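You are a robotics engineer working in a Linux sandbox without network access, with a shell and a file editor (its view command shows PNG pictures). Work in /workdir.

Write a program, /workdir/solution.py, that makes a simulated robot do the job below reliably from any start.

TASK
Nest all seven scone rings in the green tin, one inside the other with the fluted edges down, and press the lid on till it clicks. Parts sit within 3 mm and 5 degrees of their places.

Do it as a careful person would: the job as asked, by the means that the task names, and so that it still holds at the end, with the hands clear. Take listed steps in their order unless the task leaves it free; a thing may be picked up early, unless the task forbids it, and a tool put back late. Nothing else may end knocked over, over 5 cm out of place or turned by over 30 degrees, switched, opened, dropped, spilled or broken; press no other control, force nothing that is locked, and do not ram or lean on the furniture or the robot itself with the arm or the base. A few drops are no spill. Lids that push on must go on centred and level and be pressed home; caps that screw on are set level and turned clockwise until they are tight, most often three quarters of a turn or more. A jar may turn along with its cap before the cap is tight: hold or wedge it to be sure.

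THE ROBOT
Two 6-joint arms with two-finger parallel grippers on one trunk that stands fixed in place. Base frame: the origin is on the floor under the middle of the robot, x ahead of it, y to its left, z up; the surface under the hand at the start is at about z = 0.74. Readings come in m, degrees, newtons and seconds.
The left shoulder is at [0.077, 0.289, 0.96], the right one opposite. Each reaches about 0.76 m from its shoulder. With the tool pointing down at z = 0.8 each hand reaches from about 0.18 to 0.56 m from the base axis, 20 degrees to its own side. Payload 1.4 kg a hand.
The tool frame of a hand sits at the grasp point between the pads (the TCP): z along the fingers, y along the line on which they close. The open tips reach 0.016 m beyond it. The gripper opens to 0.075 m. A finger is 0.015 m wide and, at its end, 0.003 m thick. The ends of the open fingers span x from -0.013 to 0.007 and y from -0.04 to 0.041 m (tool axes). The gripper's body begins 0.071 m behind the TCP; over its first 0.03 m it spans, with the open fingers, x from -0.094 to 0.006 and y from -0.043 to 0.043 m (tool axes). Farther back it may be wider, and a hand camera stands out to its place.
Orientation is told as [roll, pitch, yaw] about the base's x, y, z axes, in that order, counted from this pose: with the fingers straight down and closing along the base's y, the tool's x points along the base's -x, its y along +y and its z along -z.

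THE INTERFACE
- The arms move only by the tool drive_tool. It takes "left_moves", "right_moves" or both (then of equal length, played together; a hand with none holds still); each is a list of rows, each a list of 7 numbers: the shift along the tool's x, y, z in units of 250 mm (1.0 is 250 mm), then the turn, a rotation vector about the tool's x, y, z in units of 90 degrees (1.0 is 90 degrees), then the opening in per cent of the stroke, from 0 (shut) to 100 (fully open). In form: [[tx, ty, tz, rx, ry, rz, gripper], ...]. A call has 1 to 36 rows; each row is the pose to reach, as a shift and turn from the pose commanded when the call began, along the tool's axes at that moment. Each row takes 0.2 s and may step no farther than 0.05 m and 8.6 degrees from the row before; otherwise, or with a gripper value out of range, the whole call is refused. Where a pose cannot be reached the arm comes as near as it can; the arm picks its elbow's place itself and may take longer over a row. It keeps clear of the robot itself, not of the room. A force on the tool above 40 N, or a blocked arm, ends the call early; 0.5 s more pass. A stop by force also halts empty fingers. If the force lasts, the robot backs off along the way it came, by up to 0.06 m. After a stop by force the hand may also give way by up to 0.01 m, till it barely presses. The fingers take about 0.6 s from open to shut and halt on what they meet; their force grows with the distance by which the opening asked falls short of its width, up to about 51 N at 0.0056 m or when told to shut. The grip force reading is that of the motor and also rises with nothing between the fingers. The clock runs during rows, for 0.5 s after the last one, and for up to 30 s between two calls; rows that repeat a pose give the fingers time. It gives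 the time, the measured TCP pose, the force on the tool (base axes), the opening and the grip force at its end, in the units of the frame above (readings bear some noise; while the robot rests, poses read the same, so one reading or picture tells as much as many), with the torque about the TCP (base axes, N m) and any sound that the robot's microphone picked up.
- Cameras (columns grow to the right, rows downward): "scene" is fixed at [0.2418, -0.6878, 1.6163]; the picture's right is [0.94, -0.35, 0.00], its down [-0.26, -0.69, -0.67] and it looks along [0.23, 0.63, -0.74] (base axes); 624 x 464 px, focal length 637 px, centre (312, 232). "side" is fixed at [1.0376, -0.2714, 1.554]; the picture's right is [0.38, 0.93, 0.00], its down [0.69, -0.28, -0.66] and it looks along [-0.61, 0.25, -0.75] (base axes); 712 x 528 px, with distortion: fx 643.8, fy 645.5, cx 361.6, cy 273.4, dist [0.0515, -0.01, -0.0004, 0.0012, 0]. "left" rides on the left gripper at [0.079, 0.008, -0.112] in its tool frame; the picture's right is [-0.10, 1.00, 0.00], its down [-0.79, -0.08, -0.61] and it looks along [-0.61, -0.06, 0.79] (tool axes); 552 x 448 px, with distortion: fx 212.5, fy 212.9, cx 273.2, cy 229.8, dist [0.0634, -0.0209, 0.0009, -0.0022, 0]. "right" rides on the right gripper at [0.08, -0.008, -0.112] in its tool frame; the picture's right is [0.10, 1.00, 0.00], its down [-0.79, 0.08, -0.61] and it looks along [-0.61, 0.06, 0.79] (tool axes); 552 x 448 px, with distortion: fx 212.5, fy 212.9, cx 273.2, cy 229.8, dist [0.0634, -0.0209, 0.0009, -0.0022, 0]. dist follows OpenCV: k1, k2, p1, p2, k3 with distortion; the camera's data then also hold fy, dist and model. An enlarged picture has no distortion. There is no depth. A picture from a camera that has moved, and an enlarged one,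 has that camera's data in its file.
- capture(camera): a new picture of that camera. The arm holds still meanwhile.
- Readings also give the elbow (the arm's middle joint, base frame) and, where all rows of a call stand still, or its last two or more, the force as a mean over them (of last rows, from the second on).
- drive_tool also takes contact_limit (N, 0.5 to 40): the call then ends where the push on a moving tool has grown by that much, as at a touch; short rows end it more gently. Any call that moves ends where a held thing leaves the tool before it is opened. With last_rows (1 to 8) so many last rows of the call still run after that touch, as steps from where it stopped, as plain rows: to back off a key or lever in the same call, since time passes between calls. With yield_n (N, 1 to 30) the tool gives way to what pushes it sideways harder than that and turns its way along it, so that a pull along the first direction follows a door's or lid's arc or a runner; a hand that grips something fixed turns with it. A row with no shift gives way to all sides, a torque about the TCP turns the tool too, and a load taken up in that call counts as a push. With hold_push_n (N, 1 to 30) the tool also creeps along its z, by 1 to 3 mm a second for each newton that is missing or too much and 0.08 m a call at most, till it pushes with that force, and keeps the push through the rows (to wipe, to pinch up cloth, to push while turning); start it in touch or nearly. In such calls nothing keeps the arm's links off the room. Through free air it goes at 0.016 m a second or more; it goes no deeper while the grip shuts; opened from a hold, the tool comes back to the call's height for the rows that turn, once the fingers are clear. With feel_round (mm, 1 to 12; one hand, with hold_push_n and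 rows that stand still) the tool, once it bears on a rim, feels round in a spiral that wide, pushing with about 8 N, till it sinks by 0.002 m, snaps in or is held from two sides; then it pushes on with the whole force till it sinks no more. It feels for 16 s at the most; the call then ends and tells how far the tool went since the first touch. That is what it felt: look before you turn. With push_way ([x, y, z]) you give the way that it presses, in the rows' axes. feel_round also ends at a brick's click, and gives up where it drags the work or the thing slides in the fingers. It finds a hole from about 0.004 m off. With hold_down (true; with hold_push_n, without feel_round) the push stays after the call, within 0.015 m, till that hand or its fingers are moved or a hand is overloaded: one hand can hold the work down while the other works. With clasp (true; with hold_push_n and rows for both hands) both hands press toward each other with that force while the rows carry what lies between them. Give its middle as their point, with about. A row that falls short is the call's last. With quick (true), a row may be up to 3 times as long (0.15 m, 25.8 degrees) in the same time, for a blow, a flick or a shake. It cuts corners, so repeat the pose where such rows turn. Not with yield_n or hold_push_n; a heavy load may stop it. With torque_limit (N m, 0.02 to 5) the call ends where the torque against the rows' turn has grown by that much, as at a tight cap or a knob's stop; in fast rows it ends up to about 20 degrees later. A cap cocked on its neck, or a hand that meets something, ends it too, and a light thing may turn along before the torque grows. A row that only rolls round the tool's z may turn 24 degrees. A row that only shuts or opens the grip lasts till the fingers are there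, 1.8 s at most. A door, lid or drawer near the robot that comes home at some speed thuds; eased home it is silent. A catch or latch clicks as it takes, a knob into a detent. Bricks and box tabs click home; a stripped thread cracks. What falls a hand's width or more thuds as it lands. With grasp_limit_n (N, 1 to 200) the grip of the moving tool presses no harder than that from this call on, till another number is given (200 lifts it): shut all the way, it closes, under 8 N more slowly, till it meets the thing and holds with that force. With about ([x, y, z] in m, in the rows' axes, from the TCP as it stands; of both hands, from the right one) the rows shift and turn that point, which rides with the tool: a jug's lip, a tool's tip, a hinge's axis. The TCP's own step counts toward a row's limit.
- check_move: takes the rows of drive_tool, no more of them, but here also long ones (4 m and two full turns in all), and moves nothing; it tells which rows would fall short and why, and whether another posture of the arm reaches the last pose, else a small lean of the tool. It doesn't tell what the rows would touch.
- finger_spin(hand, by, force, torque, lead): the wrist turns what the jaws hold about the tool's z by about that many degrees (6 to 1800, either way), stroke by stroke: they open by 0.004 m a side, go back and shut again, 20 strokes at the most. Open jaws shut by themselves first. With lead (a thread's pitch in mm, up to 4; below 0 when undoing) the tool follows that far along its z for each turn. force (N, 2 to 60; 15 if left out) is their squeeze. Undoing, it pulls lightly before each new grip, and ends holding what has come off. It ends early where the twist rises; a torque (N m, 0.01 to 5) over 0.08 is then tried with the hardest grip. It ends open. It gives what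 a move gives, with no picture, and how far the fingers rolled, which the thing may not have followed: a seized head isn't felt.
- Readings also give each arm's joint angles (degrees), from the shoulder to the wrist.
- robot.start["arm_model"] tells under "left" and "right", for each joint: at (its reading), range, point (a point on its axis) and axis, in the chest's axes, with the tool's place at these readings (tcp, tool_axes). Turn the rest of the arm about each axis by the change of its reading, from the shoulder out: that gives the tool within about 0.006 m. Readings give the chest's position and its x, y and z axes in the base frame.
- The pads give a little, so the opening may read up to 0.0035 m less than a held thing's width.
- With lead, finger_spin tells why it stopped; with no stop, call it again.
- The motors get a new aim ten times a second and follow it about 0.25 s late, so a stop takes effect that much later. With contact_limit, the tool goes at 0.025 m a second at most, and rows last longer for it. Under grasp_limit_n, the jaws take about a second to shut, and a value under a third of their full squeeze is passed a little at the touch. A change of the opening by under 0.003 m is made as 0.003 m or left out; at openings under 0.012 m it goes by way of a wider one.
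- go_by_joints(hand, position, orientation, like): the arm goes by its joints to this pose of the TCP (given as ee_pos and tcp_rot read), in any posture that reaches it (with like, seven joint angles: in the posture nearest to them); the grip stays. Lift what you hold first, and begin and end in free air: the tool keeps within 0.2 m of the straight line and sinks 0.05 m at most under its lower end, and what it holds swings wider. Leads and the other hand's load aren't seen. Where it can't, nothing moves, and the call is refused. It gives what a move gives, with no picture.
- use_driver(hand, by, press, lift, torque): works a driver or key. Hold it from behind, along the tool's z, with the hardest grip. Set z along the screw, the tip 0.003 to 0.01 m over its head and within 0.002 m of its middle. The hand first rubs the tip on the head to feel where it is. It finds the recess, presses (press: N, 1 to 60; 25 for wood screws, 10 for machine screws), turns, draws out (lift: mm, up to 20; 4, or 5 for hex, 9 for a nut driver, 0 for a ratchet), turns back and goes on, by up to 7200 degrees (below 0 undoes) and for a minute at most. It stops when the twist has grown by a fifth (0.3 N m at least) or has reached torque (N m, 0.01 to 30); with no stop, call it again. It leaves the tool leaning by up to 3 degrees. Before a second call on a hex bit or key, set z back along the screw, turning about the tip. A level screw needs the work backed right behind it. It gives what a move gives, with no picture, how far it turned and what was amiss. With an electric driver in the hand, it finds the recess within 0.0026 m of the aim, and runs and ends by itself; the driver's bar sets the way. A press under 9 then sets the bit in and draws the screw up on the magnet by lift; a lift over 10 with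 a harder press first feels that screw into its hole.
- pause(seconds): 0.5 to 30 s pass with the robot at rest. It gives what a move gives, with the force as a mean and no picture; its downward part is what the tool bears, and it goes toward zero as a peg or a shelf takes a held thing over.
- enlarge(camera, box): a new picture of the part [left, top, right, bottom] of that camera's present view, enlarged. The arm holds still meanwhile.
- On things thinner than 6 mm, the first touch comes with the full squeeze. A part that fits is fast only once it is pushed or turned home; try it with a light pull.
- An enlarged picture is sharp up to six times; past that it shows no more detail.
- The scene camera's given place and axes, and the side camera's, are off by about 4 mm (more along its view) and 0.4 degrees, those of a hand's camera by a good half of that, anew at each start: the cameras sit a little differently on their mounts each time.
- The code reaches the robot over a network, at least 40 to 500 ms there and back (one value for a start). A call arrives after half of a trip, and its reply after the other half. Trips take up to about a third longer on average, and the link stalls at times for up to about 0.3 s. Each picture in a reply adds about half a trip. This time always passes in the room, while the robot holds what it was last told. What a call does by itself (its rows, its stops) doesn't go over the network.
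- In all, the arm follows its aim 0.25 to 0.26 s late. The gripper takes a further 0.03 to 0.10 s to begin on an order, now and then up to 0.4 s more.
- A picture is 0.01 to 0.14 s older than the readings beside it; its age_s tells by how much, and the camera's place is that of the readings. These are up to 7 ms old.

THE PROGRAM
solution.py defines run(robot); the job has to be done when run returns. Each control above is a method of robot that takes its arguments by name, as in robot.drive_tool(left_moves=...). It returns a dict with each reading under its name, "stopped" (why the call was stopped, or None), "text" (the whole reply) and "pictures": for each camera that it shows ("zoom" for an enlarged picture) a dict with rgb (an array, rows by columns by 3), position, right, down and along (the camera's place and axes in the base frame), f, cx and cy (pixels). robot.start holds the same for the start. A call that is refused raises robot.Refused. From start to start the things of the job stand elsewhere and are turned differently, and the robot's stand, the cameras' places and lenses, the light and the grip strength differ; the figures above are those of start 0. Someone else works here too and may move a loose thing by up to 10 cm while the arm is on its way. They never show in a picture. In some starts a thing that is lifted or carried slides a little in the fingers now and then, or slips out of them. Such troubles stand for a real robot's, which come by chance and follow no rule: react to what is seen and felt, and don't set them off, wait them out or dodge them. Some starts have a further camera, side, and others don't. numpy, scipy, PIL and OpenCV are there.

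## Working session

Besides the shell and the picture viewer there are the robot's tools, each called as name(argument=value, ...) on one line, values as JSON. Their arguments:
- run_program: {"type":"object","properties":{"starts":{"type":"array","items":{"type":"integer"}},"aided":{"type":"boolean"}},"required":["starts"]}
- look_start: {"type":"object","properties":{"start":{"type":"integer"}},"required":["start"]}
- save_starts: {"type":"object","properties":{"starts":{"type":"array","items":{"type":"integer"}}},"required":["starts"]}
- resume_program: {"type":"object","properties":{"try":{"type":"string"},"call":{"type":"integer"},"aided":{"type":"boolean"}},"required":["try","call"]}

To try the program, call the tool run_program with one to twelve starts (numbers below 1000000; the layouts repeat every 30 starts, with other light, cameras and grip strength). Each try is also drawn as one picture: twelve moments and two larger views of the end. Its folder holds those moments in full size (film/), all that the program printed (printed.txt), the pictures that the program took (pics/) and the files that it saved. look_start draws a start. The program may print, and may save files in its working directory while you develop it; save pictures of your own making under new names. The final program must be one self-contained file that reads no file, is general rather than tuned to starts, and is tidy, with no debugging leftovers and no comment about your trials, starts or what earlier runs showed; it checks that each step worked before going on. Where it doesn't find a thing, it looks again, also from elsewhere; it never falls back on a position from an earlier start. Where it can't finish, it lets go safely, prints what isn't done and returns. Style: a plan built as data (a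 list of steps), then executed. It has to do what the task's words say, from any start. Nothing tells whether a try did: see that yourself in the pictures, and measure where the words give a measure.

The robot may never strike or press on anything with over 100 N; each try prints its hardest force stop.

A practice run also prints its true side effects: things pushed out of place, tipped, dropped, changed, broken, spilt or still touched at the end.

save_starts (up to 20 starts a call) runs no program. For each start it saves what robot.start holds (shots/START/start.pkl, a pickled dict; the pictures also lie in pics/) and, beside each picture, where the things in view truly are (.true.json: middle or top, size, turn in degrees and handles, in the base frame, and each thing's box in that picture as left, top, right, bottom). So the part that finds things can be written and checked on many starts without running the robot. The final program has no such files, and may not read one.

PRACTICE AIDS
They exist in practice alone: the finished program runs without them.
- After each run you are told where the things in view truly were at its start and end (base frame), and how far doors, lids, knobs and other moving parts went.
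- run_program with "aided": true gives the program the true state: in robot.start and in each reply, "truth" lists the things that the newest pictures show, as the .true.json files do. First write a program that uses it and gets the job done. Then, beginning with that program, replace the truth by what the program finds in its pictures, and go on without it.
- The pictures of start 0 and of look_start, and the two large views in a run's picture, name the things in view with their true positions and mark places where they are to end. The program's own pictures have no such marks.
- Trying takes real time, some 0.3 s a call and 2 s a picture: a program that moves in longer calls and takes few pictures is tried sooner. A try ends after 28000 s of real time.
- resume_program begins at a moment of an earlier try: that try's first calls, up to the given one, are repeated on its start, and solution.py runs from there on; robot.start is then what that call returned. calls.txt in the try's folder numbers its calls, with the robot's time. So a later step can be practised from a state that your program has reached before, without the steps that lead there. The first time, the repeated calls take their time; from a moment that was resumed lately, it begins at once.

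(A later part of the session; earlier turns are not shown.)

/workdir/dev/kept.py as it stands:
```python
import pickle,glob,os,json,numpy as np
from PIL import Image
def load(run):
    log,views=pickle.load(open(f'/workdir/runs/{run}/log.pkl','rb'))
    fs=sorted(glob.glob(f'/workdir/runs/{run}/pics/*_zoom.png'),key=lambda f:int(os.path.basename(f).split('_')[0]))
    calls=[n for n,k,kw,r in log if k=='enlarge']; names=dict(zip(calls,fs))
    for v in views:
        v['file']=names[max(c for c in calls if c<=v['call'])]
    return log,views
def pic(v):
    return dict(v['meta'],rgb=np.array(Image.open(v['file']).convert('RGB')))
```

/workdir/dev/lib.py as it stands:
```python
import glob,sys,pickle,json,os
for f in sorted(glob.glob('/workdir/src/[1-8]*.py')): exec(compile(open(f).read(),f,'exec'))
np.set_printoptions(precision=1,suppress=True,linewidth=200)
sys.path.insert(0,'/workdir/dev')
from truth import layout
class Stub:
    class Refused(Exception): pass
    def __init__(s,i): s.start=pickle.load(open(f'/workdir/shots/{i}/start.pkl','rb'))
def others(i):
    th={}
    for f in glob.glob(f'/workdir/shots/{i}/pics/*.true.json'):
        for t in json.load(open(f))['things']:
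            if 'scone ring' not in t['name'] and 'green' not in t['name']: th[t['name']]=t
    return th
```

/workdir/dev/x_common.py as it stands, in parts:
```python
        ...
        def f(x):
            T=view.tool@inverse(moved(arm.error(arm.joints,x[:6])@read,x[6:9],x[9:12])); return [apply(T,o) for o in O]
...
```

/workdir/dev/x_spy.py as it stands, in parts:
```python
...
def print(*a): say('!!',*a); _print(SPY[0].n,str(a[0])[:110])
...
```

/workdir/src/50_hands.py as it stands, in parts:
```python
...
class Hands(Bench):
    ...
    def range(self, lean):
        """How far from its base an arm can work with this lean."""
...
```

run_program(starts=[104,105,115,116,119,123,126,128,136,137,138,141], aided=true)

```text
start 104: the program ran to its end; ended at 546 s after 505 calls; force stops 0; side effects: none; picture: runs/029_start104/film.png
truly, at the start (base frame, m): green ring tin middle [0.577, -0.123, 0.76], turned 19.0 degrees; fluted scone ring middle [0.431, -0.156, 0.756], turned 60.0 degrees; fluted scone ring middle [0.486, -0.002, 0.756], turned -67.0 degrees; fluted scone ring middle [0.317, -0.052, 0.756], turned -79.0 degrees; fluted scone ring middle [0.352, 0.033, 0.756], turned -24.0 degrees; fluted scone ring middle [0.527, -0.265, 0.756], turned -55.0 degrees; fluted scone ring middle [0.369, 0.234, 0.756], turned 155.0 degrees; fluted scone ring middle [0.324, -0.28, 0.756], turned -93.0 degrees; green tin lid middle [0.653, 0.226, 0.757], turned -90.0 degrees
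truly, at the end (base frame, m): green ring tin middle [0.418, -0.071, 0.76], turned 61.0 degrees; fluted scone ring middle [0.419, -0.072, 0.76], turned 72.0 degrees; fluted scone ring middle [0.417, -0.072, 0.76], turned -69.0 degrees; fluted scone ring middle [0.418, -0.072, 0.76], turned -91.0 degrees; fluted scone ring middle [0.418, -0.071, 0.76], turned -41.0 degrees; fluted scone ring middle [0.418, -0.072, 0.76], turned -26.0 degrees; fluted scone ring middle [0.419, -0.072, 0.76], turned 113.0 degrees; fluted scone ring middle [0.418, -0.071, 0.76], turned -64.0 degrees; green tin lid middle [0.418, -0.071, 0.788], turned -124.0 degrees; spare oven door middle [0.497, -0.623, 0.78], turned -90.0 degrees; black pivot nut middle [0.421, -0.732, 0.797], turned -90.0 degrees; brass keeper nut middle [0.389, -0.782, 0.8], turned -90.0 degrees
72 Could not stand the tin within easy reach: the tin is no longer where it was.
505 All seven rings are nested in the tin and the lid has clicked on.

start 105: the program ran to its end; ended at 659 s after 565 calls; force stops 0; side effects: none; picture: runs/029_start105/film.png
truly, at the start (base frame, m): green ring tin middle [0.495, -0.06, 0.76], turned -173.0 degrees; fluted scone ring middle [0.322, -0.025, 0.756], turned -63.0 degrees; fluted scone ring middle [0.517, 0.061, 0.756], turned 11.0 degrees; fluted scone ring middle [0.383, -0.303, 0.756], turned 15.0 degrees; fluted scone ring middle [0.429, 0.167, 0.756], turned -126.0 degrees; fluted scone ring middle [0.602, 0.064, 0.756], turned 160.0 degrees; fluted scone ring middle [0.324, 0.097, 0.756], turned 6.0 degrees; fluted scone ring middle [0.563, -0.195, 0.756], turned -14.0 degrees; green tin lid middle [0.6, 0.216, 0.757], turned -94.0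 degrees; black pivot nut middle [0.421, -0.682, 0.797], turned -90.0 degrees; spare oven door middle [0.497, -0.573, 0.78], turned -90.0 degrees; brass keeper nut middle [0.389, -0.732, 0.8], turned -90.0 degrees; latch keeper middle [0.421, -0.732, 0.784], turned -90.0 degrees; brass keeper nut middle [0.453, -0.732, 0.8], turned -90.0 degrees; new latch middle [0.421, -0.738, 0.799], turned -90.0 degrees
truly, at the end (base frame, m): green ring tin middle [0.396, 0.007, 0.76], turned -158.0 degrees; fluted scone ring middle [0.395, 0.007, 0.76], turned -73.0 degrees; fluted scone ring middle [0.396, 0.006, 0.76], turned -2.0 degrees; fluted scone ring middle [0.397, 0.006, 0.76], turned 57.0 degrees; fluted scone ring middle [0.397, 0.006, 0.76], turned -147.0 degrees; fluted scone ring middle [0.397, 0.006, 0.76], turned 158.0 degrees; fluted scone ring middle [0.395, 0.007, 0.76], turned 0.0 degrees; fluted scone ring middle [0.396, 0.006, 0.76], turned 18.0 degrees; green tin lid middle [0.396, 0.007, 0.788], turned -127.0 degrees; black pivot nut middle [0.421, -0.682, 0.797], turned -90.0 degrees; spare oven door middle [0.497, -0.573, 0.78], turned -90.0 degrees; brass keeper nut middle [0.389, -0.732, 0.8], turned -90.0 degrees; latch keeper middle [0.421, -0.732, 0.784], turned -90.0 degrees; brass keeper nut middle [0.453, -0.732, 0.8], turned -90.0 degrees; new latch middle [0.421, -0.738, 0.799], turned -90.0 degrees
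565 All seven rings are nested in the tin and the lid has clicked on.

start 115: the program ran to its end; ended at 564 s after 523 calls; force stops 0; side effects: none; picture: runs/029_start115/film.png
truly, at the start (base frame, m): green ring tin middle [0.458, -0.015, 0.76], turned 128.0 degrees; fluted scone ring middle [0.499, -0.136, 0.756], turned -105.0 degrees; fluted scone ring middle [0.608, 0.026, 0.756], turned -61.0 degrees; fluted scone ring middle [0.496, -0.313, 0.756], turned -11.0 degrees; fluted scone ring middle [0.412, 0.119, 0.756], turned 74.0 degrees; fluted scone ring middle [0.609, -0.153, 0.756], turned 34.0 degrees; fluted scone ring middle [0.529, 0.151, 0.756], turned -157.0 degrees; fluted scone ring middle [0.336, -0.234, 0.756], turned 45.0 degrees; green tin lid middle [0.615, 0.331, 0.757], turned 37.0 degrees; spare oven door middle [0.497, -0.573, 0.78], turned -90.0 degrees; black pivot nut middle [0.421, -0.682, 0.797], turned -90.0 degrees; brass keeper nut middle [0.389, -0.732, 0.8], turned -90.0 degrees; latch keeper middle [0.421, -0.732, 0.784], turned -90.0 degrees; brass keeper nut middle [0.453, -0.732, 0.8], turned -90.0 degrees; new latch middle [0.421, -0.738, 0.799], turned -90.0 degrees
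truly, at the end (base frame, m): green ring tin middle [0.385, -0.006, 0.76], turned 134.0 degrees; fluted scone ring middle [0.387, -0.006, 0.76], turned -86.0 degrees; fluted scone ring middle [0.388, -0.007, 0.76], turned -77.0 degrees; fluted scone ring middle [0.385, -0.007, 0.76], turned 32.0 degrees; fluted scone ring middle [0.386, -0.006, 0.76], turned 59.0 degrees; fluted scone ring middle [0.387, -0.006, 0.76], turned 64.0 degrees; fluted scone ring middle [0.387, -0.006, 0.76], turned 178.0 degrees; fluted scone ring middle [0.386, -0.006, 0.76], turned 77.0 degrees; green tin lid middle [0.385, -0.006, 0.788], turned -10.0 degrees; black pivot nut middle [0.421, -0.682, 0.797], turned -90.0 degrees; spare oven door middle [0.497, -0.573, 0.78], turned -90.0 degrees; brass keeper nut middle [0.389, -0.732, 0.8], turned -90.0 degrees; latch keeper middle [0.421, -0.732, 0.784], turned -90.0 degrees; brass keeper nut middle [0.453, -0.732, 0.8], turned -90.0 degrees; new latch middle [0.421, -0.738, 0.799], turned -90.0 degrees
523 All seven rings are nested in the tin and the lid has clicked on.

start 116: the program ran to its end; ended at 670 s after 473 calls; force stops 0; side effects: none; picture: runs/029_start116/film.png
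truly, at the start (base frame, m): green ring tin middle [0.514, -0.08, 0.76], turned 92.0 degrees; fluted scone ring middle [0.435, 0.019, 0.756], turned -32.0 degrees; fluted scone ring middle [0.357, -0.134, 0.756], turned -141.0 degrees; fluted scone ring middle [0.253, -0.127, 0.756], turned -170.0 degrees; fluted scone ring middle [0.424, 0.091, 0.756], turned 84.0 degrees; fluted scone ring middle [0.473, -0.34, 0.756], turned -35.0 degrees; fluted scone ring middle [0.555, 0.062, 0.756], turned 60.0 degrees; fluted scone ring middle [0.598, -0.272, 0.756], turned -153.0 degrees; green tin lid middle [0.59, 0.254, 0.757], turned -49.0 degrees
truly, at the end (base frame, m): green ring tin middle [0.324, 0.001, 0.76], turned 116.0 degrees; fluted scone ring middle [0.324, 0.001, 0.76], turned -24.0 degrees; fluted scone ring middle [0.324, 0.001, 0.76], turned -118.0 degrees; fluted scone ring middle [0.323, 0.0, 0.76], turned -163.0 degrees; fluted scone ring middle [0.324, 0.0, 0.76], turned 65.0 degrees; fluted scone ring middle [0.323, 0.001, 0.76], turned 20.0 degrees; fluted scone ring middle [0.325, 0.0, 0.76], turned 30.0 degrees; fluted scone ring middle [0.323, 0.001, 0.76], turned -107.0 degrees; green tin lid middle [0.324, 0.001, 0.788], turned -93.0 degrees; spare oven door middle [0.497, -0.623, 0.78], turned -90.0 degrees; black pivot nut middle [0.421, -0.732, 0.797], turned -90.0 degrees; brass keeper nut middle [0.389, -0.782, 0.8], turned -90.0 degrees
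473 All seven rings are nested in the tin and the lid has clicked on.

start 119: the program ran to its end; ended at 811 s after 540 calls; force stops 0; side effects: none; picture: runs/029_start119/film.png
truly, at the start (base frame, m): green ring tin middle [0.48, -0.076, 0.76], turned -91.0 degrees; fluted scone ring middle [0.598, -0.082, 0.756], turned -103.0 degrees; fluted scone ring middle [0.551, 0.014, 0.756], turned 100.0 degrees; fluted scone ring middle [0.441, -0.196, 0.756], turned -72.0 degrees; fluted scone ring middle [0.561, 0.173, 0.756], turned 130.0 degrees; fluted scone ring middle [0.545, -0.2, 0.756], turned -121.0 degrees; fluted scone ring middle [0.337, -0.082, 0.756], turned -70.0 degrees; fluted scone ring middle [0.534, -0.33, 0.756], turned -80.0 degrees; green tin lid middle [0.403, 0.218, 0.757], turned -177.0 degrees
truly, at the end (base frame, m): green ring tin middle [0.342, 0.052, 0.76], turned -66.0 degrees; fluted scone ring middle [0.341, 0.051, 0.76], turned -73.0 degrees; fluted scone ring middle [0.342, 0.052, 0.76], turned 89.0 degrees; fluted scone ring middle [0.341, 0.051, 0.76], turned -36.0 degrees; fluted scone ring middle [0.343, 0.052, 0.76], turned 102.0 degrees; fluted scone ring middle [0.342, 0.052, 0.76], turned -80.0 degrees; fluted scone ring middle [0.343, 0.052, 0.76], turned -56.0 degrees; fluted scone ring middle [0.342, 0.052, 0.76], turned -23.0 degrees; green tin lid middle [0.342, 0.052, 0.788], turned 155.0 degrees; spare oven door middle [0.497, -0.623, 0.78], turned -90.0 degrees; black pivot nut middle [0.421, -0.732, 0.797], turned -90.0 degrees; brass keeper nut middle [0.389, -0.782, 0.8], turned -90.0 degrees
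540 All seven rings are nested in the tin and the lid has clicked on.

start 123: the program ran to its end; ended at 603 s after 503 calls; force stops 0; side effects: none; picture: runs/029_start123/film.png
truly, at the start (base frame, m): green ring tin middle [0.463, -0.109, 0.76], turned -158.0 degrees; fluted scone ring middle [0.344, -0.244, 0.756], turned 14.0 degrees; fluted scone ring middle [0.383, 0.044, 0.756], turned -3.0 degrees; fluted scone ring middle [0.244, -0.193, 0.756], turned -87.0 degrees; fluted scone ring middle [0.3, 0.042, 0.756], turned 40.0 degrees; fluted scone ring middle [0.596, -0.168, 0.756], turned 139.0 degrees; fluted scone ring middle [0.575, 0.15, 0.756], turned -73.0 degrees; fluted scone ring middle [0.527, -0.302, 0.756], turned -89.0 degrees; green tin lid middle [0.577, 0.311, 0.757], turned -161.0 degrees; black pivot nut middle [0.421, -0.682, 0.797], turned -90.0 degrees; spare oven door middle [0.497, -0.573, 0.78], turned -90.0 degrees; brass keeper nut middle [0.389, -0.732, 0.8], turned -90.0 degrees; latch keeper middle [0.421, -0.732, 0.784], turned -90.0 degrees; brass keeper nut middle [0.453, -0.732, 0.8], turned -90.0 degrees; new latch middle [0.421, -0.738, 0.799], turned -90.0 degrees
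truly, at the end (base frame, m): green ring tin middle [0.463, -0.108, 0.76], turned -158.0 degrees; fluted scone ring middle [0.464, -0.107, 0.76], turned 22.0 degrees; fluted scone ring middle [0.463, -0.108, 0.76], turned -25.0 degrees; fluted scone ring middle [0.462, -0.108, 0.76], turned -112.0 degrees; fluted scone ring middle [0.462, -0.108, 0.76], turned 10.0 degrees; fluted scone ring middle [0.462, -0.109, 0.76], turned 150.0 degrees; fluted scone ring middle [0.463, -0.108, 0.76], turned -127.0 degrees; fluted scone ring middle [0.462, -0.109, 0.76], turned -63.0 degrees; green tin lid middle [0.463, -0.108, 0.788], turned 144.0 degrees; black pivot nut middle [0.421, -0.682, 0.797], turned -90.0 degrees; spare oven door middle [0.497, -0.573, 0.78], turned -90.0 degrees; brass keeper nut middle [0.389, -0.732, 0.8], turned -90.0 degrees; latch keeper middle [0.421, -0.732, 0.784], turned -90.0 degrees; brass keeper nut middle [0.453, -0.732, 0.8], turned -90.0 degrees; new latch middle [0.421, -0.738, 0.799], turned -90.0 degrees
503 All seven rings are nested in the tin and the lid has clicked on.

start 126: the program ran to its end; ended at 685 s after 498 calls; force stops 0; side effects: none; picture: runs/029_start126/film.png
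truly, at the start (base frame, m): green ring tin middle [0.298, 0.147, 0.76], turned -92.0 degrees; fluted scone ring middle [0.422, 0.209, 0.756], turned -135.0 degrees; fluted scone ring middle [0.298, 0.467, 0.756], turned 118.0 degrees; fluted scone ring middle [0.482, 0.096, 0.756], turned 40.0 degrees; fluted scone ring middle [0.537, 0.247, 0.756], turned -148.0 degrees; fluted scone ring middle [0.433, 0.337, 0.756], turned 133.0 degrees; fluted scone ring middle [0.468, 0.457, 0.756], turned -35.0 degrees; fluted scone ring middle [0.685, 0.2, 0.756], turned -47.0 degrees; green tin lid middle [0.295, 0.627, 0.757], turned 130.0 degrees; leaflet middle [0.675, 0.5, 0.873], turned -46.0 degrees
truly, at the end (base frame, m): green ring tin middle [0.298, 0.147, 0.76], turned -91.0 degrees; fluted scone ring middle [0.297, 0.147, 0.76], turned -155.0 degrees; fluted scone ring middle [0.298, 0.146, 0.76], turned 46.0 degrees; fluted scone ring middle [0.298, 0.146, 0.76], turned 33.0 degrees; fluted scone ring middle [0.297, 0.147, 0.76], turned -176.0 degrees; fluted scone ring middle [0.297, 0.146, 0.76], turned 90.0 degrees; fluted scone ring middle [0.297, 0.147, 0.76], turned -91.0 degrees; fluted scone ring middle [0.297, 0.146, 0.76], turned -72.0 degrees; green tin lid middle [0.298, 0.147, 0.788], turned 40.0 degrees
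449 Could not press the lid on: the left arm stopped short (stopped in row 3 (left hand): the held thing left the 
498 All seven rings are nested in the tin and the lid has clicked on.

start 128: the program ran to its end; ended at 772 s after 739 calls; force stops 0; side effects: none; picture: runs/029_start128/film.png
truly, at the start (base frame, m): green ring tin middle [0.592, 0.326, 0.76], turned -145.0 degrees; fluted scone ring middle [0.387, 0.265, 0.756], turned -157.0 degrees; fluted scone ring middle [0.469, 0.463, 0.756], turned 75.0 degrees; fluted scone ring middle [0.538, 0.12, 0.756], turned 99.0 degrees; fluted scone ring middle [0.274, 0.268, 0.756], turned -150.0 degrees; fluted scone ring middle [0.621, 0.196, 0.756], turned 50.0 degrees; fluted scone ring middle [0.396, 0.582, 0.756], turned 155.0 degrees; fluted scone ring middle [0.752, 0.112, 0.756], turned 45.0 degrees; green tin lid middle [0.292, 0.468, 0.757], turned 161.0 degrees
truly, at the end (base frame, m): green ring tin middle [0.495, 0.301, 0.76], turned -168.0 degrees; fluted scone ring middle [0.387, 0.265, 0.756], turned -157.0 degrees; fluted scone ring middle [0.469, 0.463, 0.756], turned 75.0 degrees; fluted scone ring middle [0.538, 0.12, 0.756], turned 99.0 degrees; fluted scone ring middle [0.274, 0.268, 0.756], turned -150.0 degrees; fluted scone ring middle [0.621, 0.196, 0.756], turned 50.0 degrees; fluted scone ring middle [0.396, 0.582, 0.756], turned 155.0 degrees; fluted scone ring middle [0.643, 0.09, 0.756], turned 41.0 degrees; green tin lid middle [0.292, 0.468, 0.757], turned 161.0 degrees
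74 Could not stand the tin within easy reach: the tin is no longer where it was.
218 Could not nest the 90 mm ring: the 90 mm ring is nowhere to be seen.
324 Could not nest the 90 mm ring: the 90 mm ring is nowhere to be seen.
428 Could not nest the 90 mm ring: the 90 mm ring is nowhere to be seen.
532 Could not nest the 90 mm ring: the 90 mm ring is nowhere to be seen.
636 Could not nest the 90 mm ring: the 90 mm ring is nowhere to be seen.
738 Could not nest the 90 mm ring: the 90 mm ring is nowhere to be seen.
739 Not done: nest the 90 mm ring; centre the 90 mm ring; nest the 80 mm ring; centre the 80 mm ring; nest the 70

start 136: the program ran to its end; ended at 689 s after 623 calls; force stops 0; side effects: none; picture: runs/029_start136/film.png
truly, at the start (base frame, m): green ring tin middle [0.509, -0.146, 0.76], turned 2.0 degrees; fluted scone ring middle [0.397, 0.048, 0.756], turned 56.0 degrees; fluted scone ring middle [0.509, 0.026, 0.756], turned 78.0 degrees; fluted scone ring middle [0.342, -0.134, 0.756], turned -174.0 degrees; fluted scone ring middle [0.329, 0.035, 0.756], turned 180.0 degrees; fluted scone ring middle [0.639, -0.134, 0.756], turned -77.0 degrees; fluted scone ring middle [0.639, -0.023, 0.756], turned -5.0 degrees; fluted scone ring middle [0.578, -0.35, 0.756], turned 3.0 degrees; green tin lid middle [0.563, 0.244, 0.757], turned 43.0 degrees
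truly, at the end (base frame, m): green ring tin middle [0.482, -0.169, 0.76], turned 0.0 degrees; fluted scone ring middle [0.484, -0.17, 0.76], turned 31.0 degrees; fluted scone ring middle [0.482, -0.17, 0.76], turned 59.0 degrees; fluted scone ring middle [0.483, -0.17, 0.76], turned 173.0 degrees; fluted scone ring middle [0.482, -0.17, 0.76], turned 145.0 degrees; fluted scone ring middle [0.482, -0.17, 0.76], turned -114.0 degrees; fluted scone ring middle [0.482, -0.168, 0.76], turned -15.0 degrees; fluted scone ring middle [0.483, -0.169, 0.76], turned 28.0 degrees; green tin lid middle [0.482, -0.169, 0.788], turned -11.0 degrees; spare oven door middle [0.497, -0.623, 0.78], turned -90.0 degrees; black pivot nut middle [0.421, -0.732, 0.797], turned -90.0 degrees; brass keeper nut middle [0.389, -0.782, 0.8], turned -90.0 degrees
623 All seven rings are nested in the tin and the lid has clicked on.

start 137: the program ran to its end; ended at 627 s after 569 calls; force stops 0; side effects: none; picture: runs/029_start137/film.png
truly, at the start (base frame, m): green ring tin middle [0.597, -0.14, 0.76], turned 167.0 degrees; fluted scone ring middle [0.391, -0.008, 0.756], turned 103.0 degrees; fluted scone ring middle [0.414, 0.064, 0.756], turned -82.0 degrees; fluted scone ring middle [0.457, -0.185, 0.756], turned -170.0 degrees; fluted scone ring middle [0.398, 0.154, 0.756], turned -174.0 degrees; fluted scone ring middle [0.39, -0.092, 0.756], turned -124.0 degrees; fluted scone ring middle [0.583, 0.082, 0.756], turned 45.0 degrees; fluted scone ring middle [0.524, -0.345, 0.756], turned -163.0 degrees; green tin lid middle [0.583, 0.291, 0.757], turned 13.0 degrees; spare oven door middle [0.497, -0.623, 0.78], turned -90.0 degrees; black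 pivot nut middle [0.421, -0.732, 0.797], turned -90.0 degrees; brass keeper nut middle [0.389, -0.782, 0.8], turned -90.0 degrees; latch keeper middle [0.421, -0.782, 0.784], turned -90.0 degrees; brass keeper nut middle [0.453, -0.782, 0.8], turned -90.0 degrees; new latch middle [0.421, -0.788, 0.799], turned -90.0 degrees
truly, at the end (base frame, m): green ring tin middle [0.495, -0.103, 0.76], turned -172.0 degrees; fluted scone ring middle [0.494, -0.103, 0.76], turned 86.0 degrees; fluted scone ring middle [0.495, -0.102, 0.76], turned -103.0 degrees; fluted scone ring middle [0.494, -0.102, 0.76], turned -162.0 degrees; fluted scone ring middle [0.494, -0.102, 0.76], turned 157.0 degrees; fluted scone ring middle [0.495, -0.103, 0.76], turned -131.0 degrees; fluted scone ring middle [0.494, -0.103, 0.76], turned 19.0 degrees; fluted scone ring middle [0.496, -0.102, 0.76], turned -133.0 degrees; green tin lid middle [0.495, -0.103, 0.788], turned -39.0 degrees; spare oven door middle [0.497, -0.623, 0.78], turned -90.0 degrees; brass keeper nut middle [0.389, -0.782, 0.8], turned -90.0 degrees
95 Could not stand the tin within easy reach: the tin is no longer where it was.
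569 All seven rings are nested in the tin and the lid has clicked on.

start 138: the program ran to its end; ended at 605 s after 578 calls; force stops 0; side effects: none; picture: runs/029_start138/film.png
truly, at the start (base frame, m): green ring tin middle [0.459, -0.091, 0.76], turned 112.0 degrees; fluted scone ring middle [0.283, 0.062, 0.756], turned -70.0 degrees; fluted scone ring middle [0.324, -0.021, 0.756], turned -41.0 degrees; fluted scone ring middle [0.635, -0.272, 0.756], turned 31.0 degrees; fluted scone ring middle [0.495, 0.072, 0.756], turned -120.0 degrees; fluted scone ring middle [0.627, -0.092, 0.756], turned -38.0 degrees; fluted scone ring middle [0.599, 0.071, 0.756], turned -177.0 degrees; fluted scone ring middle [0.347, -0.262, 0.756], turned -127.0 degrees; green tin lid middle [0.427, 0.226, 0.757], turned 15.0 degrees; spare oven door middle [0.497, -0.623, 0.78], turned -90.0 degrees; black pivot nut middle [0.421, -0.732, 0.797], turned -90.0 degrees; brass keeper nut middle [0.389, -0.782, 0.8], turned -90.0 degrees; latch keeper middle [0.421, -0.782, 0.784], turned -90.0 degrees; brass keeper nut middle [0.453, -0.782, 0.8], turned -90.0 degrees; new latch middle [0.421, -0.787, 0.799], turned -90.0 degrees
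truly, at the end (base frame, m): green ring tin middle [0.458, -0.092, 0.76], turned 112.0 degrees; fluted scone ring middle [0.459, -0.092, 0.76], turned -105.0 degrees; fluted scone ring middle [0.457, -0.092, 0.76], turned -60.0 degrees; fluted scone ring middle [0.459, -0.092, 0.76], turned 53.0 degrees; fluted scone ring middle [0.459, -0.092, 0.76], turned -141.0 degrees; fluted scone ring middle [0.458, -0.091, 0.76], turned -27.0 degrees; fluted scone ring middle [0.459, -0.092, 0.76], turned 150.0 degrees; fluted scone ring middle [0.458, -0.093, 0.76], turned -106.0 degrees; green tin lid middle [0.458, -0.092, 0.788], turned -27.0 degrees; spare oven door middle [0.497, -0.623, 0.78], turned -90.0 degrees; brass keeper nut middle [0.389, -0.782, 0.8], turned -90.0 degrees
578 All seven rings are nested in the tin and the lid has clicked on.

start 141: the program ran to its end; ended at 712 s after 539 calls; force stops 0; side effects: none; picture: runs/029_start141/film.png
truly, at the start (base frame, m): green ring tin middle [0.519, 0.114, 0.76], turned 53.0 degrees; fluted scone ring middle [0.529, 0.348, 0.756], turned 60.0 degrees; fluted scone ring middle [0.31, 0.405, 0.756], turned 102.0 degrees; fluted scone ring middle [0.619, 0.297, 0.756], turned 6.0 degrees; fluted scone ring middle [0.421, 0.436, 0.756], turned -115.0 degrees; fluted scone ring middle [0.659, 0.033, 0.756], turned -155.0 degrees; fluted scone ring middle [0.447, 0.255, 0.756], turned 78.0 degrees; fluted scone ring middle [0.712, 0.181, 0.756], turned -38.0 degrees; green tin lid middle [0.369, 0.57, 0.757], turned -179.0 degrees
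truly, at the end (base frame, m): green ring tin middle [0.483, 0.136, 0.76], turned 53.0 degrees; fluted scone ring middle [0.483, 0.137, 0.76], turned 34.0 degrees; fluted scone ring middle [0.483, 0.136, 0.76], turned 54.0 degrees; fluted scone ring middle [0.483, 0.136, 0.76], turned -15.0 degrees; fluted scone ring middle [0.483, 0.136, 0.76], turned -158.0 degrees; fluted scone ring middle [0.482, 0.136, 0.76], turned 161.0 degrees; fluted scone ring middle [0.484, 0.136, 0.76], turned 61.0 degrees; fluted scone ring middle [0.482, 0.136, 0.76], turned -56.0 degrees; green tin lid middle [0.483, 0.136, 0.788], turned 118.0 degrees
539 All seven rings are nested in the tin and the lid has clicked on.
```

```bash
cd /workdir && awk '$1>=95 && $1<=160' runs/029_start128/trace.txt | grep -v learn | cut -c1-150 | head -40; grep -E "seated|NUDGED|press |picked" runs/029_start115/trace.txt | cut -c1-260 | tail -14
```

```text
 99 put down tin [510. 300.]
102   sight glance tin sup 0.55 d [-6.9  1.8  0.4] z 0.4 tilt [ 0.8 -0.3] vs true [8.1 0.8]
104   sight follow 90 sup 0.53 d [ 6.9 -2.3  4.5] z 4.5 tilt [0.2 0.4] vs true [16.3 -0.5]
106   sight follow 90 sup 0.54 d [0.3 1.  1. ] z 5.0 tilt [0.1 0.3] vs true [17.2 -0.1]
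108   sight follow 90 sup 0.57 d [-1.   2.5  1.3] z 5.7 tilt [0.2 0. ] vs true [16.9  1.7]
118   sight glance 90 sup 0.41 d [19.2  3.4  3.9] z 3.9 tilt [0.7 0.2] vs true [11.   3.8]
125   sight glance 90 sup 0.40 d [-3.5  1.5  3.1] z 3.1 tilt [0.5 0.3] vs true [11.3  3.9]
146   sight glance 90 sup 0.38 d [6.1 0.9 3.1] z 3.1 tilt [0.5 0.3] vs true [10.1  1.4]
148   sight glance 90 sup 0.13 d [22.4 -3.7  1.2] z 1.2 tilt [ 1.6 -0.2] vs true [ 51.4 -60.2]
276 picked 60 left lean 12 gap 58.1 grip_height 24.6 tilt [ 0.3 -0.6]
301 seated 60 True 90:[-0.2  0. ]/[0. 0.] 80:[0.3 0.1]/[0. 0.] 70:[0.3 0.1]/[0. 0.] 60:[-0.1  0.1]/[0. 0.]
317 picked 50 right lean 12 gap 48.0 grip_height 24.7 tilt [ 0.4 -0.3]
342 seated 50 True 90:[-0.3  0.1]/[0. 0.] 80:[0.2 0.1]/[0. 0.] 70:[0.2 0. ]/[0. 0.] 60:[-0.2  0. ]/[0. 0.] 50:[-1.1 -0.7]/[-1. -1.]
357 picked 40 left lean 36 gap 38.5 grip_height 17.9 tilt [ 0.1 -0.3]
378 picked 40 left lean 12 gap 38.5 grip_height 23.2 tilt [ 0.3 -0.3]
412 seated 40 True 90:[-0.3  0. ]/[0. 0.] 80:[0.3 0.1]/[0. 0.] 70:[0.3 0.1]/[0. 0.] 60:[-0.1  0.1]/[0. 0.] 50:[-1.  -0.7]/[-1. -1.] 40:[ 1.4 -0.5]/[ 1. -1.]
427 picked 30 right lean 12 gap 28.6 grip_height 25.6 tilt [0. 0.]
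461 seated 30 True 90:[-0.3  0.1]/[0. 0.] 80:[0.3 0.1]/[0. 0.] 70:[0.2 0. ]/[0. 0.] 60:[-0.2  0. ]/[0. 0.] 50:[-1.1 -0.7]/[-1. -1.] 40:[ 1.1 -0.8]/[ 1. -1.] 30:[-0.6 -1.7]/[ 0. -2.]
482 NUDGED 30 [1. 0.] [1. 0.]
498 picked lid left lean 22 gap 22.7 grip_height 16.1 tilt [ 0.6 -0.1]
516   press 5 miss [-2.4 -0.2 -0.7] [-0.2 -0.2 -0.2] F [1.9 0.8 5.2] None
517   press 10 miss [-3.  -0.5 -1.4] [-0.1 -0.3 -0.2] F [-0.3  0.9  9.5] None
518   press 15 miss [-4.1 -0.7 -3.1] [ 0.   0.8 -0.1] F [-2.1 -0.6 13.9] snap
```

```bash
cd /workdir && ls runs/029_start115; cat > tmp/pre.py <<'E'
import pickle,sys,glob,numpy as np
for run in sorted(glob.glob('runs/029*')):
    log,views=pickle.load(open(run+'/log.pkl','rb'))
    a=[v for v in views if v['tag']=='tin' and v['who']=='seated']
    if not a: continue
    t=views[-1]['truth']; t0=a[-1]['truth']
    print(run[9:],'tin',t0['tin']['centre'][:2],t['tin']['centre'][:2],[tuple(((np.array(t0[k]['centre'])-t0['tin']['centre'])[:2]*1000).round().astype(int).tolist()) for k in range(30,100,10)])
E
python tmp/pre.py
cat > tmp/sup.py <<'E'
import pickle,sys,glob,numpy as np
R=[]
for run in sorted(glob.glob('runs/02[5689]*/trace.txt')):
    import re
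    for l in open(run):
        m=re.match(r'\s*(\d+)\s+sight (glance|follow) (\w+) sup (\S+) d \[(.*?)\] z (\S+) .* vs true \[(.*?)\]',l)
        if m: R.append((m[2],m[3],float(m[4]),np.hypot(*map(float,m[7].split())),float(m[6]),run[5:-10],m[1]))
for who in('glance','follow'):
  for kind in ('ring','tin','lid'):
    r=[x for x in R if x[0]==who and (x[1]==kind or kind=='ring' and x[1].isdigit())]
    t=sorted([x for x in r if x[3]<22],key=lambda x:x[2]); f=sorted([x for x in r if x[3]>=22],key=lambda x:-x[2])
    print(who,kind,len(t),'true pct',np.percentile([x[2] for x in t],[0,1,5,50]).round(2),'lowest',[(x[1],x[2],x[5][-7:],x[6]) for x in t[:7]])
    print('   false',len(f),[(x[1],x[2],round(x[3]),x[5][-7:],x[6]) for x in f[:9]])
E
python tmp/sup.py; python dev/show.py tmp/a.png 2 600 029_start128:118,146
```

```text
calls.txt
film
film.png
log.pkl
pics
printed.txt
solution.py
steers.pkl
trace.txt
start104 tin [0.418, -0.071] [0.418, -0.071] [(1, -1), (-1, -1), (0, -1), (0, 0), (0, -1), (1, -1), (0, 0)]
start105 tin [0.397, 0.006] [0.397, 0.006] [(-1, 0), (0, 0), (0, -1), (0, -1), (0, 0), (-1, 1), (-1, 0)]
start115 tin [0.387, -0.007] [0.387, -0.007] [(1, 0), (1, -1), (-1, -1), (0, 0), (0, 0), (0, 0), (0, 0)]
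start116 tin [0.324, 0.0] [0.324, 0.0] [(0, 0), (0, 0), (-1, 0), (0, -1), (0, 0), (2, -1), (-1, 0)]
start119 tin [0.343, 0.053] [0.343, 0.053] [(-1, -2), (0, -1), (-1, -1), (0, -1), (-1, 0), (0, -1), (-1, -1)]
start123 tin [0.463, -0.109] [0.463, -0.109] [(1, 1), (0, 0), (-1, 1), (-1, 1), (-1, -1), (0, 0), (-1, 0)]
start126 tin [0.298, 0.147] [0.298, 0.147] [(-1, 0), (0, -1), (0, -1), (-1, 1), (-1, -1), (-1, 0), (-1, 0)]
start128 tin [0.495, 0.301] [0.495, 0.301] [(-108, -36), (-26, 162), (43, -181), (-221, -33), (126, -105), (-99, 281), (148, -211)]
start136 tin [0.482, -0.17] [0.482, -0.17] [(1, 0), (-1, -1), (0, 0), (-1, 0), (-1, -1), (-1, 1), (0, 0)]
start137 tin [0.495, -0.103] [0.495, -0.103] [(-1, 0), (0, 1), (-1, 1), (-1, 1), (0, 0), (-1, 1), (1, 1)]
start138 tin [0.458, -0.092] [0.458, -0.092] [(1, 1), (0, 0), (1, 1), (1, 0), (0, 1), (1, 0), (1, -1)]
start141 tin [0.486, 0.135] [0.486, 0.135] [(0, 1), (-1, 0), (0, 0), (-1, 0), (-1, 0), (0, 0), (-2, 0)]
glance ring 742 true pct [0.19 0.25 0.4  0.64] lowest [('50', 0.19, 'start84', '464'), ('50', 0.19, 'start84', '694'), ('50', 0.2, 'start84', '439'), ('50', 0.2, 'start84', '554'), ('50', 0.21, 'start84', '340'), ('50', 0.22, 'start84', '685'), ('50', 0.22, 'start84', '911')]
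   false 65 [('60', 0.67, 26, 'tart136', '54'), ('60', 0.62, 28, 'start76', '54'), ('30', 0.61, 23, 'start68', '66'), ('30', 0.6, 25, 'start68', '66'), ('40', 0.55, 22, 'tart126', '31'), ('40', 0.38, 375, 'start80', '85'), ('40', 0.36, 378, 'start80', '89'), ('50', 0.29, 247, 'start84', '426'), ('50', 0.28, 247, 'start84', '541')]
glance tin 118 true pct [0.15 0.35 0.41 0.5 ] lowest [('tin', 0.15, 'start68', '76'), ('tin', 0.35, 'start79', '31'), ('tin', 0.36, 'start79', '43'), ('tin', 0.37, 'tart103', '29'), ('tin', 0.38, 'tart101', '29'), ('tin', 0.39, 'tart104', '105'), ('tin', 0.41, 'tart104', '81')]
   false 17 [('tin', 0.45, 23, 'start96', '62'), ('tin', 0.37, 23, 'tart126', '62'), ('tin', 0.06, 60, 'tart107', '73'), ('tin', 0.06, 110, 'start97', '74'), ('tin', 0.05, 34, 'tart104', '74'), ('tin', 0.05, 37, 'tart137', '97'), ('tin', 0.04, 101, 'start94', '102'), ('tin', 0.03, 93, 'start94', '189'), ('tin', 0.03, 92, 'start94', '276')]
glance lid 47 true pct [0.39 0.39 0.39 0.46] lowest [('lid', 0.39, 'start94', '53'), ('lid', 0.39, 'tart124', '53'), ('lid', 0.39, 'tart115', '68'), ('lid', 0.39, 'tart126', '53'), ('lid', 0.39, 'tart141', '53'), ('lid', 0.4, 'start94', '53'), ('lid', 0.4, 'tart123', '68')]
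   false 1 [('lid', 0.38, 26, 'tart126', '455')]
follow ring 1974 true pct [0.34 0.45 0.48 0.59] lowest [('60', 0.34, 'start94', '342'), ('60', 0.35, 'start94', '386'), ('60', 0.37, 'start94', '364'), ('60', 0.37, 'start94', '397'), ('60', 0.38, 'start94', '353'), ('60', 0.38, 'start94', '375'), ('80', 0.42, 'start99', '145')]
   false 42 [('90', 0.71, 23, 'start68', '99'), ('90', 0.71, 23, 'start68', '101'), ('90', 0.71, 22, 'start68', '114'), ('90', 0.71, 23, 'start68', '116'), ('90', 0.71, 25, 'start68', '129'), ('90', 0.71, 25, 'start68', '131'), ('90', 0.71, 26, 'start68', '144'), ('90', 0.71, 27, 'start68', '159'), ('90', 0.71, 26, 'start68', '161')]
follow tin 168 true pct [0.12 0.4  0.42 0.48] lowest [('tin', 0.12, 'tart128', '74'), ('tin', 0.4, 'tart104', '84'), ('tin', 0.4, 'tart137', '132'), ('tin', 0.41, 'tart107', '104'), ('tin', 0.41, 'start83', '71'), ('tin', 0.41, 'start90', '98'), ('tin', 0.41, 'tart115', '72')]
   false 5 [('tin', 0.09, 25, 'start68', '73'), ('tin', 0.06, 66, 'tart107', '71'), ('tin', 0.05, 59, 'start97', '72'), ('tin', 0.05, 32, 'tart104', '72'), ('tin', 0.05, 49, 'tart137', '95')]
follow lid 310 true pct [0.27 0.28 0.3  0.46] lowest [('lid', 0.27, 'start78', '562'), ('lid', 0.27, 'tart138', '534'), ('lid', 0.28, 'start76', '514'), ('lid', 0.28, 'start78', '564'), ('lid', 0.28, 'start78', '568'), ('lid', 0.28, 'start78', '570'), ('lid', 0.28, 'tart104', '470')]
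   false 1 [('lid', 0.49, 23, 'start96', '625')]
```

View /workdir/tmp/a.png

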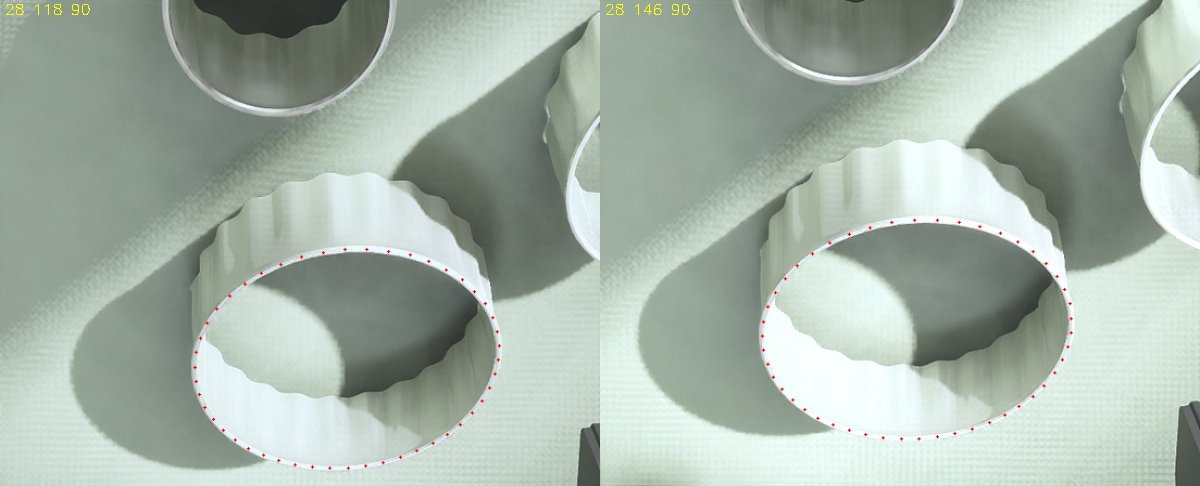

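```bash
cd /workdir && python - <<'E'
import pickle,numpy as np
np.set_printoptions(precision=1,suppress=True,linewidth=200)
log,views=pickle.load(open('runs/029_start115/log.pkl','rb'))
for n,k,kw,r in log[507:]:
    if k=='drive_tool':
        h=list(kw)[0].split('_')[0]; rows=np.array(kw[h+'_moves'])
        print(n,h,len(rows),rows[-1,:3]*250,rows[-1,3:6]*90,rows[-1,6].round(),np.array(r[h+'_ee_pos'])*1000,r[h+'_tcp_rot'],r[h+'_ft_force'],r.get('heard'))
calls={n:kw for n,k,kw,r in log if n>=516}
open('tmp/calls115.txt','w').write(repr(calls))
E
sed -n '514,520p' runs/029_start115/calls.txt | cut -c1-150; grep -E "^51[0-9] " runs/029_start115/trace.txt | cut -c1-150
```

```text
509 left 4 [0.1 1.9 3.3] [-0.4 -1.  -0.1] 0.0 [382.5  -3.3 818.1] [0.4, -21.5, -44.1] [0.0, -0.9, 0.6] None
512 left 3 [-3.2 -0.7 -0.6] [ 0.4 -0.4 -0. ] 0.0 [383.3  -4.4 818.7] [0.4, -21.8, -44.1] [0.0, 1.4, -0.8] None
515 left 4 [11.4  1.3 15.3] [ 0.1  1.3 -0.3] 0.0 [382.7  -2.8 805.4] [0.2, -21.6, -43.9] [-1.2, -0.2, 1.4] None
516 left 4 [20.4 -1.   6.9] [0.1 3.3 0.1] 0.0 [381.8  -2.6 804.5] [0.0, -21.7, -43.9] [2.0, -0.7, 5.2] None
517 left 4 [20.3  0.8  8.4] [-0.2  3.8 -0. ] 0.0 [381.1  -2.3 803.8] [0.1, -21.8, -43.9] [0.4, 0.9, 9.5] None
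518 left 4 [23.7 -0.3 10.5] [-0.1  5.3  0. ] 0.0 [380.4  -2.  802.2] [0.2, -20.7, -43.9] [-1.9, 1.0, 13.9] snap
519 left 6 [-62.1   0.8 -38.8] [ -0.3 -12.4  -0.1] 0.0 [382.1  -3.8 805.3] [0.3, -20.9, -43.8] [1.2, -0.9, -0.6] None
520 left 2 [0. 0. 0.] [0. 0. 0.] 52.0 [382.1  -3.9 805.6] [0.3, -20.9, -43.9] [-0.4, 0.7, -0.7] None
521 left 7 [-14.5  -1.  -39.9] [ 0.3  0.1 -0. ] 52.0 [381.3  -4.2 844.1] [0.4, -20.9, -44.0] [0.3, 0.2, -1.7] None
522 left 12 [ 236.8  134.3 -216.2] [ -7.5  20.7 -42.4] 52.0 [260.4 299.  963.9] [0.1, 0.6, -0.8] [-0.3, 0.2, -1.0] None
523 right 14 [ 132.3 -190.  -105.3] [17.1 24.4 71.3] 0.0 [ 230.4 -398.9  958.7] [0.1, 1.1, -32.1] [-1.3, 0.8, -1.2] None
514 546.4 s enlarge
515 548.0 s drive_tool
516 549.4 s drive_tool
517 550.9 s drive_tool
518 552.3 s drive_tool
519 554.1 s drive_tool
520 555.4 s drive_tool
510   tin sup 0.56 z 1.8 mid [-1.3  0.1 44. ] err [ 0.2  0.  -1.5] tilt [-0.  -0.2] 0 F [ 0.  -0.9  0.6]
511     cross right tin 0.46 held 0.35 by [-0.1  0.   0.1] err [ 0.1  0.  -1.4]
513   tin sup 0.55 z 1.6 mid [ 0.2 -0.4 44.8] err [ 0.3 -0.4 -0.7] tilt [-0.3 -0.2] 0 F [ 0.   1.4 -0.8]
514     cross right tin 0.46 held 0.36 by [-0.2  0.   0.2] err [ 0.1 -0.4 -0.5]
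516   press 5 miss [-2.4 -0.2 -0.7] [-0.2 -0.2 -0.2] F [1.9 0.8 5.2] None
517   press 10 miss [-3.  -0.5 -1.4] [-0.1 -0.3 -0.2] F [-0.3  0.9  9.5] None
518   press 15 miss [-4.1 -0.7 -3.1] [ 0.   0.8 -0.1] F [-2.1 -0.6 13.9] snap
```

```bash
cd /workdir && cat > tmp/mkreplay.sh <<'E'
#!/bin/sh
cd /workdir; (echo "CALLS=$(cat tmp/calls115.txt)"; echo "def run(robot):
    for n in range(516,$1+1): r=robot.drive_tool(**CALLS[n]); print(n,r['left_ee_pos'],r['left_ft_force'],r.get('heard'))") > solution.py
E
chmod +x tmp/mkreplay.sh; tmp/mkreplay.sh 517
```

```text
(no output)
```

resume_program(try="029_start115", call=515, aided=true)

```text
start 115: the program ran to its end; ended at 551 s after 2 calls; force stops 0; side effects: ring lid is still touched; picture: runs/030_start115/film.png
truly, at the start (base frame, m): green ring tin middle [0.458, -0.015, 0.76], turned 128.0 degrees; fluted scone ring middle [0.499, -0.136, 0.756], turned -105.0 degrees; fluted scone ring middle [0.608, 0.026, 0.756], turned -61.0 degrees; fluted scone ring middle [0.496, -0.313, 0.756], turned -11.0 degrees; fluted scone ring middle [0.412, 0.119, 0.756], turned 74.0 degrees; fluted scone ring middle [0.609, -0.153, 0.756], turned 34.0 degrees; fluted scone ring middle [0.529, 0.151, 0.756], turned -157.0 degrees; fluted scone ring middle [0.336, -0.234, 0.756], turned 45.0 degrees; green tin lid middle [0.615, 0.331, 0.757], turned 37.0 degrees; spare oven door middle [0.497, -0.573, 0.78], turned -90.0 degrees; black pivot nut middle [0.421, -0.682, 0.797], turned -90.0 degrees; brass keeper nut middle [0.389, -0.732, 0.8], turned -90.0 degrees; latch keeper middle [0.421, -0.732, 0.784], turned -90.0 degrees; brass keeper nut middle [0.453, -0.732, 0.8], turned -90.0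 degrees; new latch middle [0.421, -0.738, 0.799], turned -90.0 degrees
truly, at the end (base frame, m): green ring tin middle [0.386, -0.007, 0.76], turned 134.0 degrees; fluted scone ring middle [0.388, -0.007, 0.76], turned -86.0 degrees; fluted scone ring middle [0.388, -0.008, 0.76], turned -77.0 degrees; fluted scone ring middle [0.386, -0.008, 0.76], turned 32.0 degrees; fluted scone ring middle [0.387, -0.007, 0.76], turned 59.0 degrees; fluted scone ring middle [0.387, -0.007, 0.76], turned 64.0 degrees; fluted scone ring middle [0.387, -0.007, 0.76], turned 178.0 degrees; fluted scone ring middle [0.386, -0.007, 0.76], turned 77.0 degrees; green tin lid middle [0.385, -0.006, 0.789], turned -10.0 degrees; leaflet middle [0.794, -0.025, 0.873], turned -90.0 degrees
516 [0.3815, -0.003, 0.8047] [1.5, -2.0, 5.3] None
517 [0.3811, -0.0022, 0.804] [-0.1, 0.1, 9.1] None
```

```bash
cd /workdir && cat > dev/drift.py <<'E'
import pickle,sys,glob,numpy as np
np.set_printoptions(precision=1,suppress=True,linewidth=200)
allm=[]
for run in sorted(sum([glob.glob(f'runs/{a}*') for a in sys.argv[1].split(',')],[])):
    log,views=pickle.load(open(run+'/log.pkl','rb'))
    a=[v for v in views if v['tag']=='tin' and v['who']=='seated' and v['inside'] and v['sup']>.25 and v['inside'][min(v['inside'])][1]>.35]
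    if not a or 30 not in a[-1]['inside']: continue
    out=[]
    for k in range(90,20,-10):
        first=[v for v in a if min(v['inside'])==k][-1]['inside'][k][0]*1000; last=a[-1]['inside'][k][0]*1000
        if np.linalg.norm(last-first)>.7: out.append('%d %s->%s'%(k,first,last))
    m=max(np.linalg.norm(o) for o,s in a[-1]['inside'].values())*1000; allm.append(m)
    if out or m>2: print(run[5:],'max %.1f'%m,out)
print(len(allm),np.sort(allm))
E
python dev/drift.py 026,028,029
```

```text
026_start68 max 2.9 []
026_start78 max 1.8 ['90 [-0.5 -0.2]->[-1.   0.5]']
028_start102 max 1.3 ['90 [-1.3 -0.7]->[-0.5 -0.6]']
028_start114 max 1.5 ['90 [-0.5 -0. ]->[0.3 0.2]']
028_start97 max 1.6 ['50 [-0.5 -0.6]->[-1.3 -1. ]']
028_start99 max 1.4 ['40 [-0.3  0. ]->[-0.9 -0.5]']
029_start119 max 1.5 ['40 [0.5 1.1]->[-0.1 -0.1]']
029_start138 max 1.3 ['60 [0.8 0.2]->[ 0.1 -0.2]']
32 [1.  1.  1.2 1.3 1.3 1.3 1.3 1.3 1.4 1.4 1.4 1.4 1.4 1.4 1.4 1.5 1.5 1.5 1.5 1.5 1.5 1.5 1.5 1.5 1.6 1.6 1.6 1.6 1.7 1.8 1.9 2.9]
```

```bash
cd /workdir && cat > dev/slips.py <<'E'
import pickle,glob,sys,numpy as np
np.set_printoptions(suppress=True,linewidth=200)
for f in sorted(sum([glob.glob(f'runs/{a}*/log.pkl') for a in sys.argv[1].split(',')],[])):
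    log,views=pickle.load(open(f,'rb')); t0=None; k0=0
    for n,k,kw,r in log:
        if k=='drive_tool':
            h=list(kw)[0].split('_')[0]
            if r.get('stopped') and 'held' in str(r['stopped']): print(f[5:-8],n,'grip no',k0,'t since close',round(r['clock']-t0,1),'rows',len(kw[h+'_moves']),'moved',np.round(np.array(r[h+'_ee_pos'])-p0,3),r['stopped'][:18],'gap',g0)
            rows=np.array(kw[h+'_moves'])
            if len(rows)==2 and rows[-1,6]==0 and not rows[:,:6].round(6).any(): t0=r['clock']; p0=np.array(r[h+'_ee_pos']); k0+=1; g0=r[h+'_finger_gap']
E
python dev/slips.py 024,025,026,028,029; grep -h TRACK runs/02[689]*/trace.txt | awk '{print}' | grep -v "unseen [1-9]" | cut -c1-170 | awk -F'change' '{split($2,a,"]"); gsub(/\[/,"",a[1]); n=split(a[1],b," "); if (b[1]^2+b[2]^2+b[3]^2>12) print}' | head -30
```

```text
024_start65 89 grip no 1 t since close 2.5 rows 10 moved [-0.    -0.001  0.036] stopped in row 6 ( gap 0.0036
024_start65 215 grip no 6 t since close 2.8 rows 10 moved [-0.    -0.001  0.057] stopped in row 10  gap 0.0011
024_start69 540 grip no 11 t since close 2.5 rows 10 moved [-0.001  0.     0.046] stopped in row 9 ( gap 0.0229
025_start88 398 grip no 6 t since close 2.5 rows 10 moved [0.    0.001 0.046] stopped in row 8 ( gap 0.0016
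025_start96 633 grip no 9 t since close 2.1 rows 10 moved [ 0.    -0.     0.032] stopped in row 6 ( gap 0.0222
026_start94 98 grip no 1 t since close 6.4 rows 8 moved [-0.145 -0.023  0.059] stopped in row 5 ( gap 0.0037
028_start124 128 grip no 2 t since close 3.0 rows 10 moved [-0.001  0.001  0.053] stopped in row 10  gap 0.0013
029_start126 449 grip no 9 t since close 5.4 rows 18 moved [-0.002 -0.086  0.064] stopped in row 3 ( gap 0.0225
660   TRACK lid sup 0.39 unseen 0 change [-2.6  0.  -2.3] [ 0.2  0.  -0.1] drift [-1.6  0.  -0.4] [0.2 0.1 0.1] gap 22.2
263   TRACK 70 sup 0.57 unseen 0 change [-0.7 -0.6 -3.9] [-1.9 -1.   0.4] drift [ 0.  -0.6 -3.7] [-2.  -0.6  0.1] gap 1.5
320   TRACK 70 sup 0.38 unseen 0 change [ 1.4  2.3 -3.8] [ 0.9  3.7 -0.2] drift [ 0.5  2.3 -3.5] [ 0.7  3.5 -0.2] gap 1.1
126   TRACK 90 sup 0.62 unseen 0 change [-1.2 -0.7 -4.1] [-1.2 -0.2  0.3] drift [-0.7 -0.7 -2.6] [-1.2  0.1  0.5] gap 0.3
556   TRACK lid sup 0.45 unseen 0 change [-3.2  0.  -3.8] [ 0.  -0.5 -0. ] drift [-2.  -0.  -2.6] [ 0.1 -0.2  0.2] gap 22.7
153   TRACK 80 sup 0.47 unseen 0 change [-1.2  1.  -4. ] [ 1.7 -0.3 -0.5] drift [ 0.5  1.  -2.3] [ 1.7 -0.  -0.5] gap 1.2
522   TRACK lid sup 0.43 unseen 0 change [-2.9 -0.  -2.6] [-0.  -0.1  0. ] drift [-0.9 -0.  -0.7] [-0.1  0.1 -0.3] gap 23.0
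313   TRACK 50 sup 0.41 unseen 0 change [ 3.2 -0.1 -4.9] [-0.1  2.3  0.1] drift [ 1.8 -0.  -6. ] [0.  2.1 0. ] gap 48.3
208   TRACK 70 sup 0.36 unseen 0 change [-2.7 -0.6 -4.3] [-2.  -1.   0.4] drift [-1.8 -0.5 -3.6] [-1.8 -0.4  0.3] gap 1.5
 83   TRACK tin sup 0.58 unseen 0 change [ 0.4  1.  -3.4] [ 1.1 -0.2 -0.2] drift [ 0.6  1.  -2.6] [ 1.1 -0.2 -0.2] gap 3.4
```

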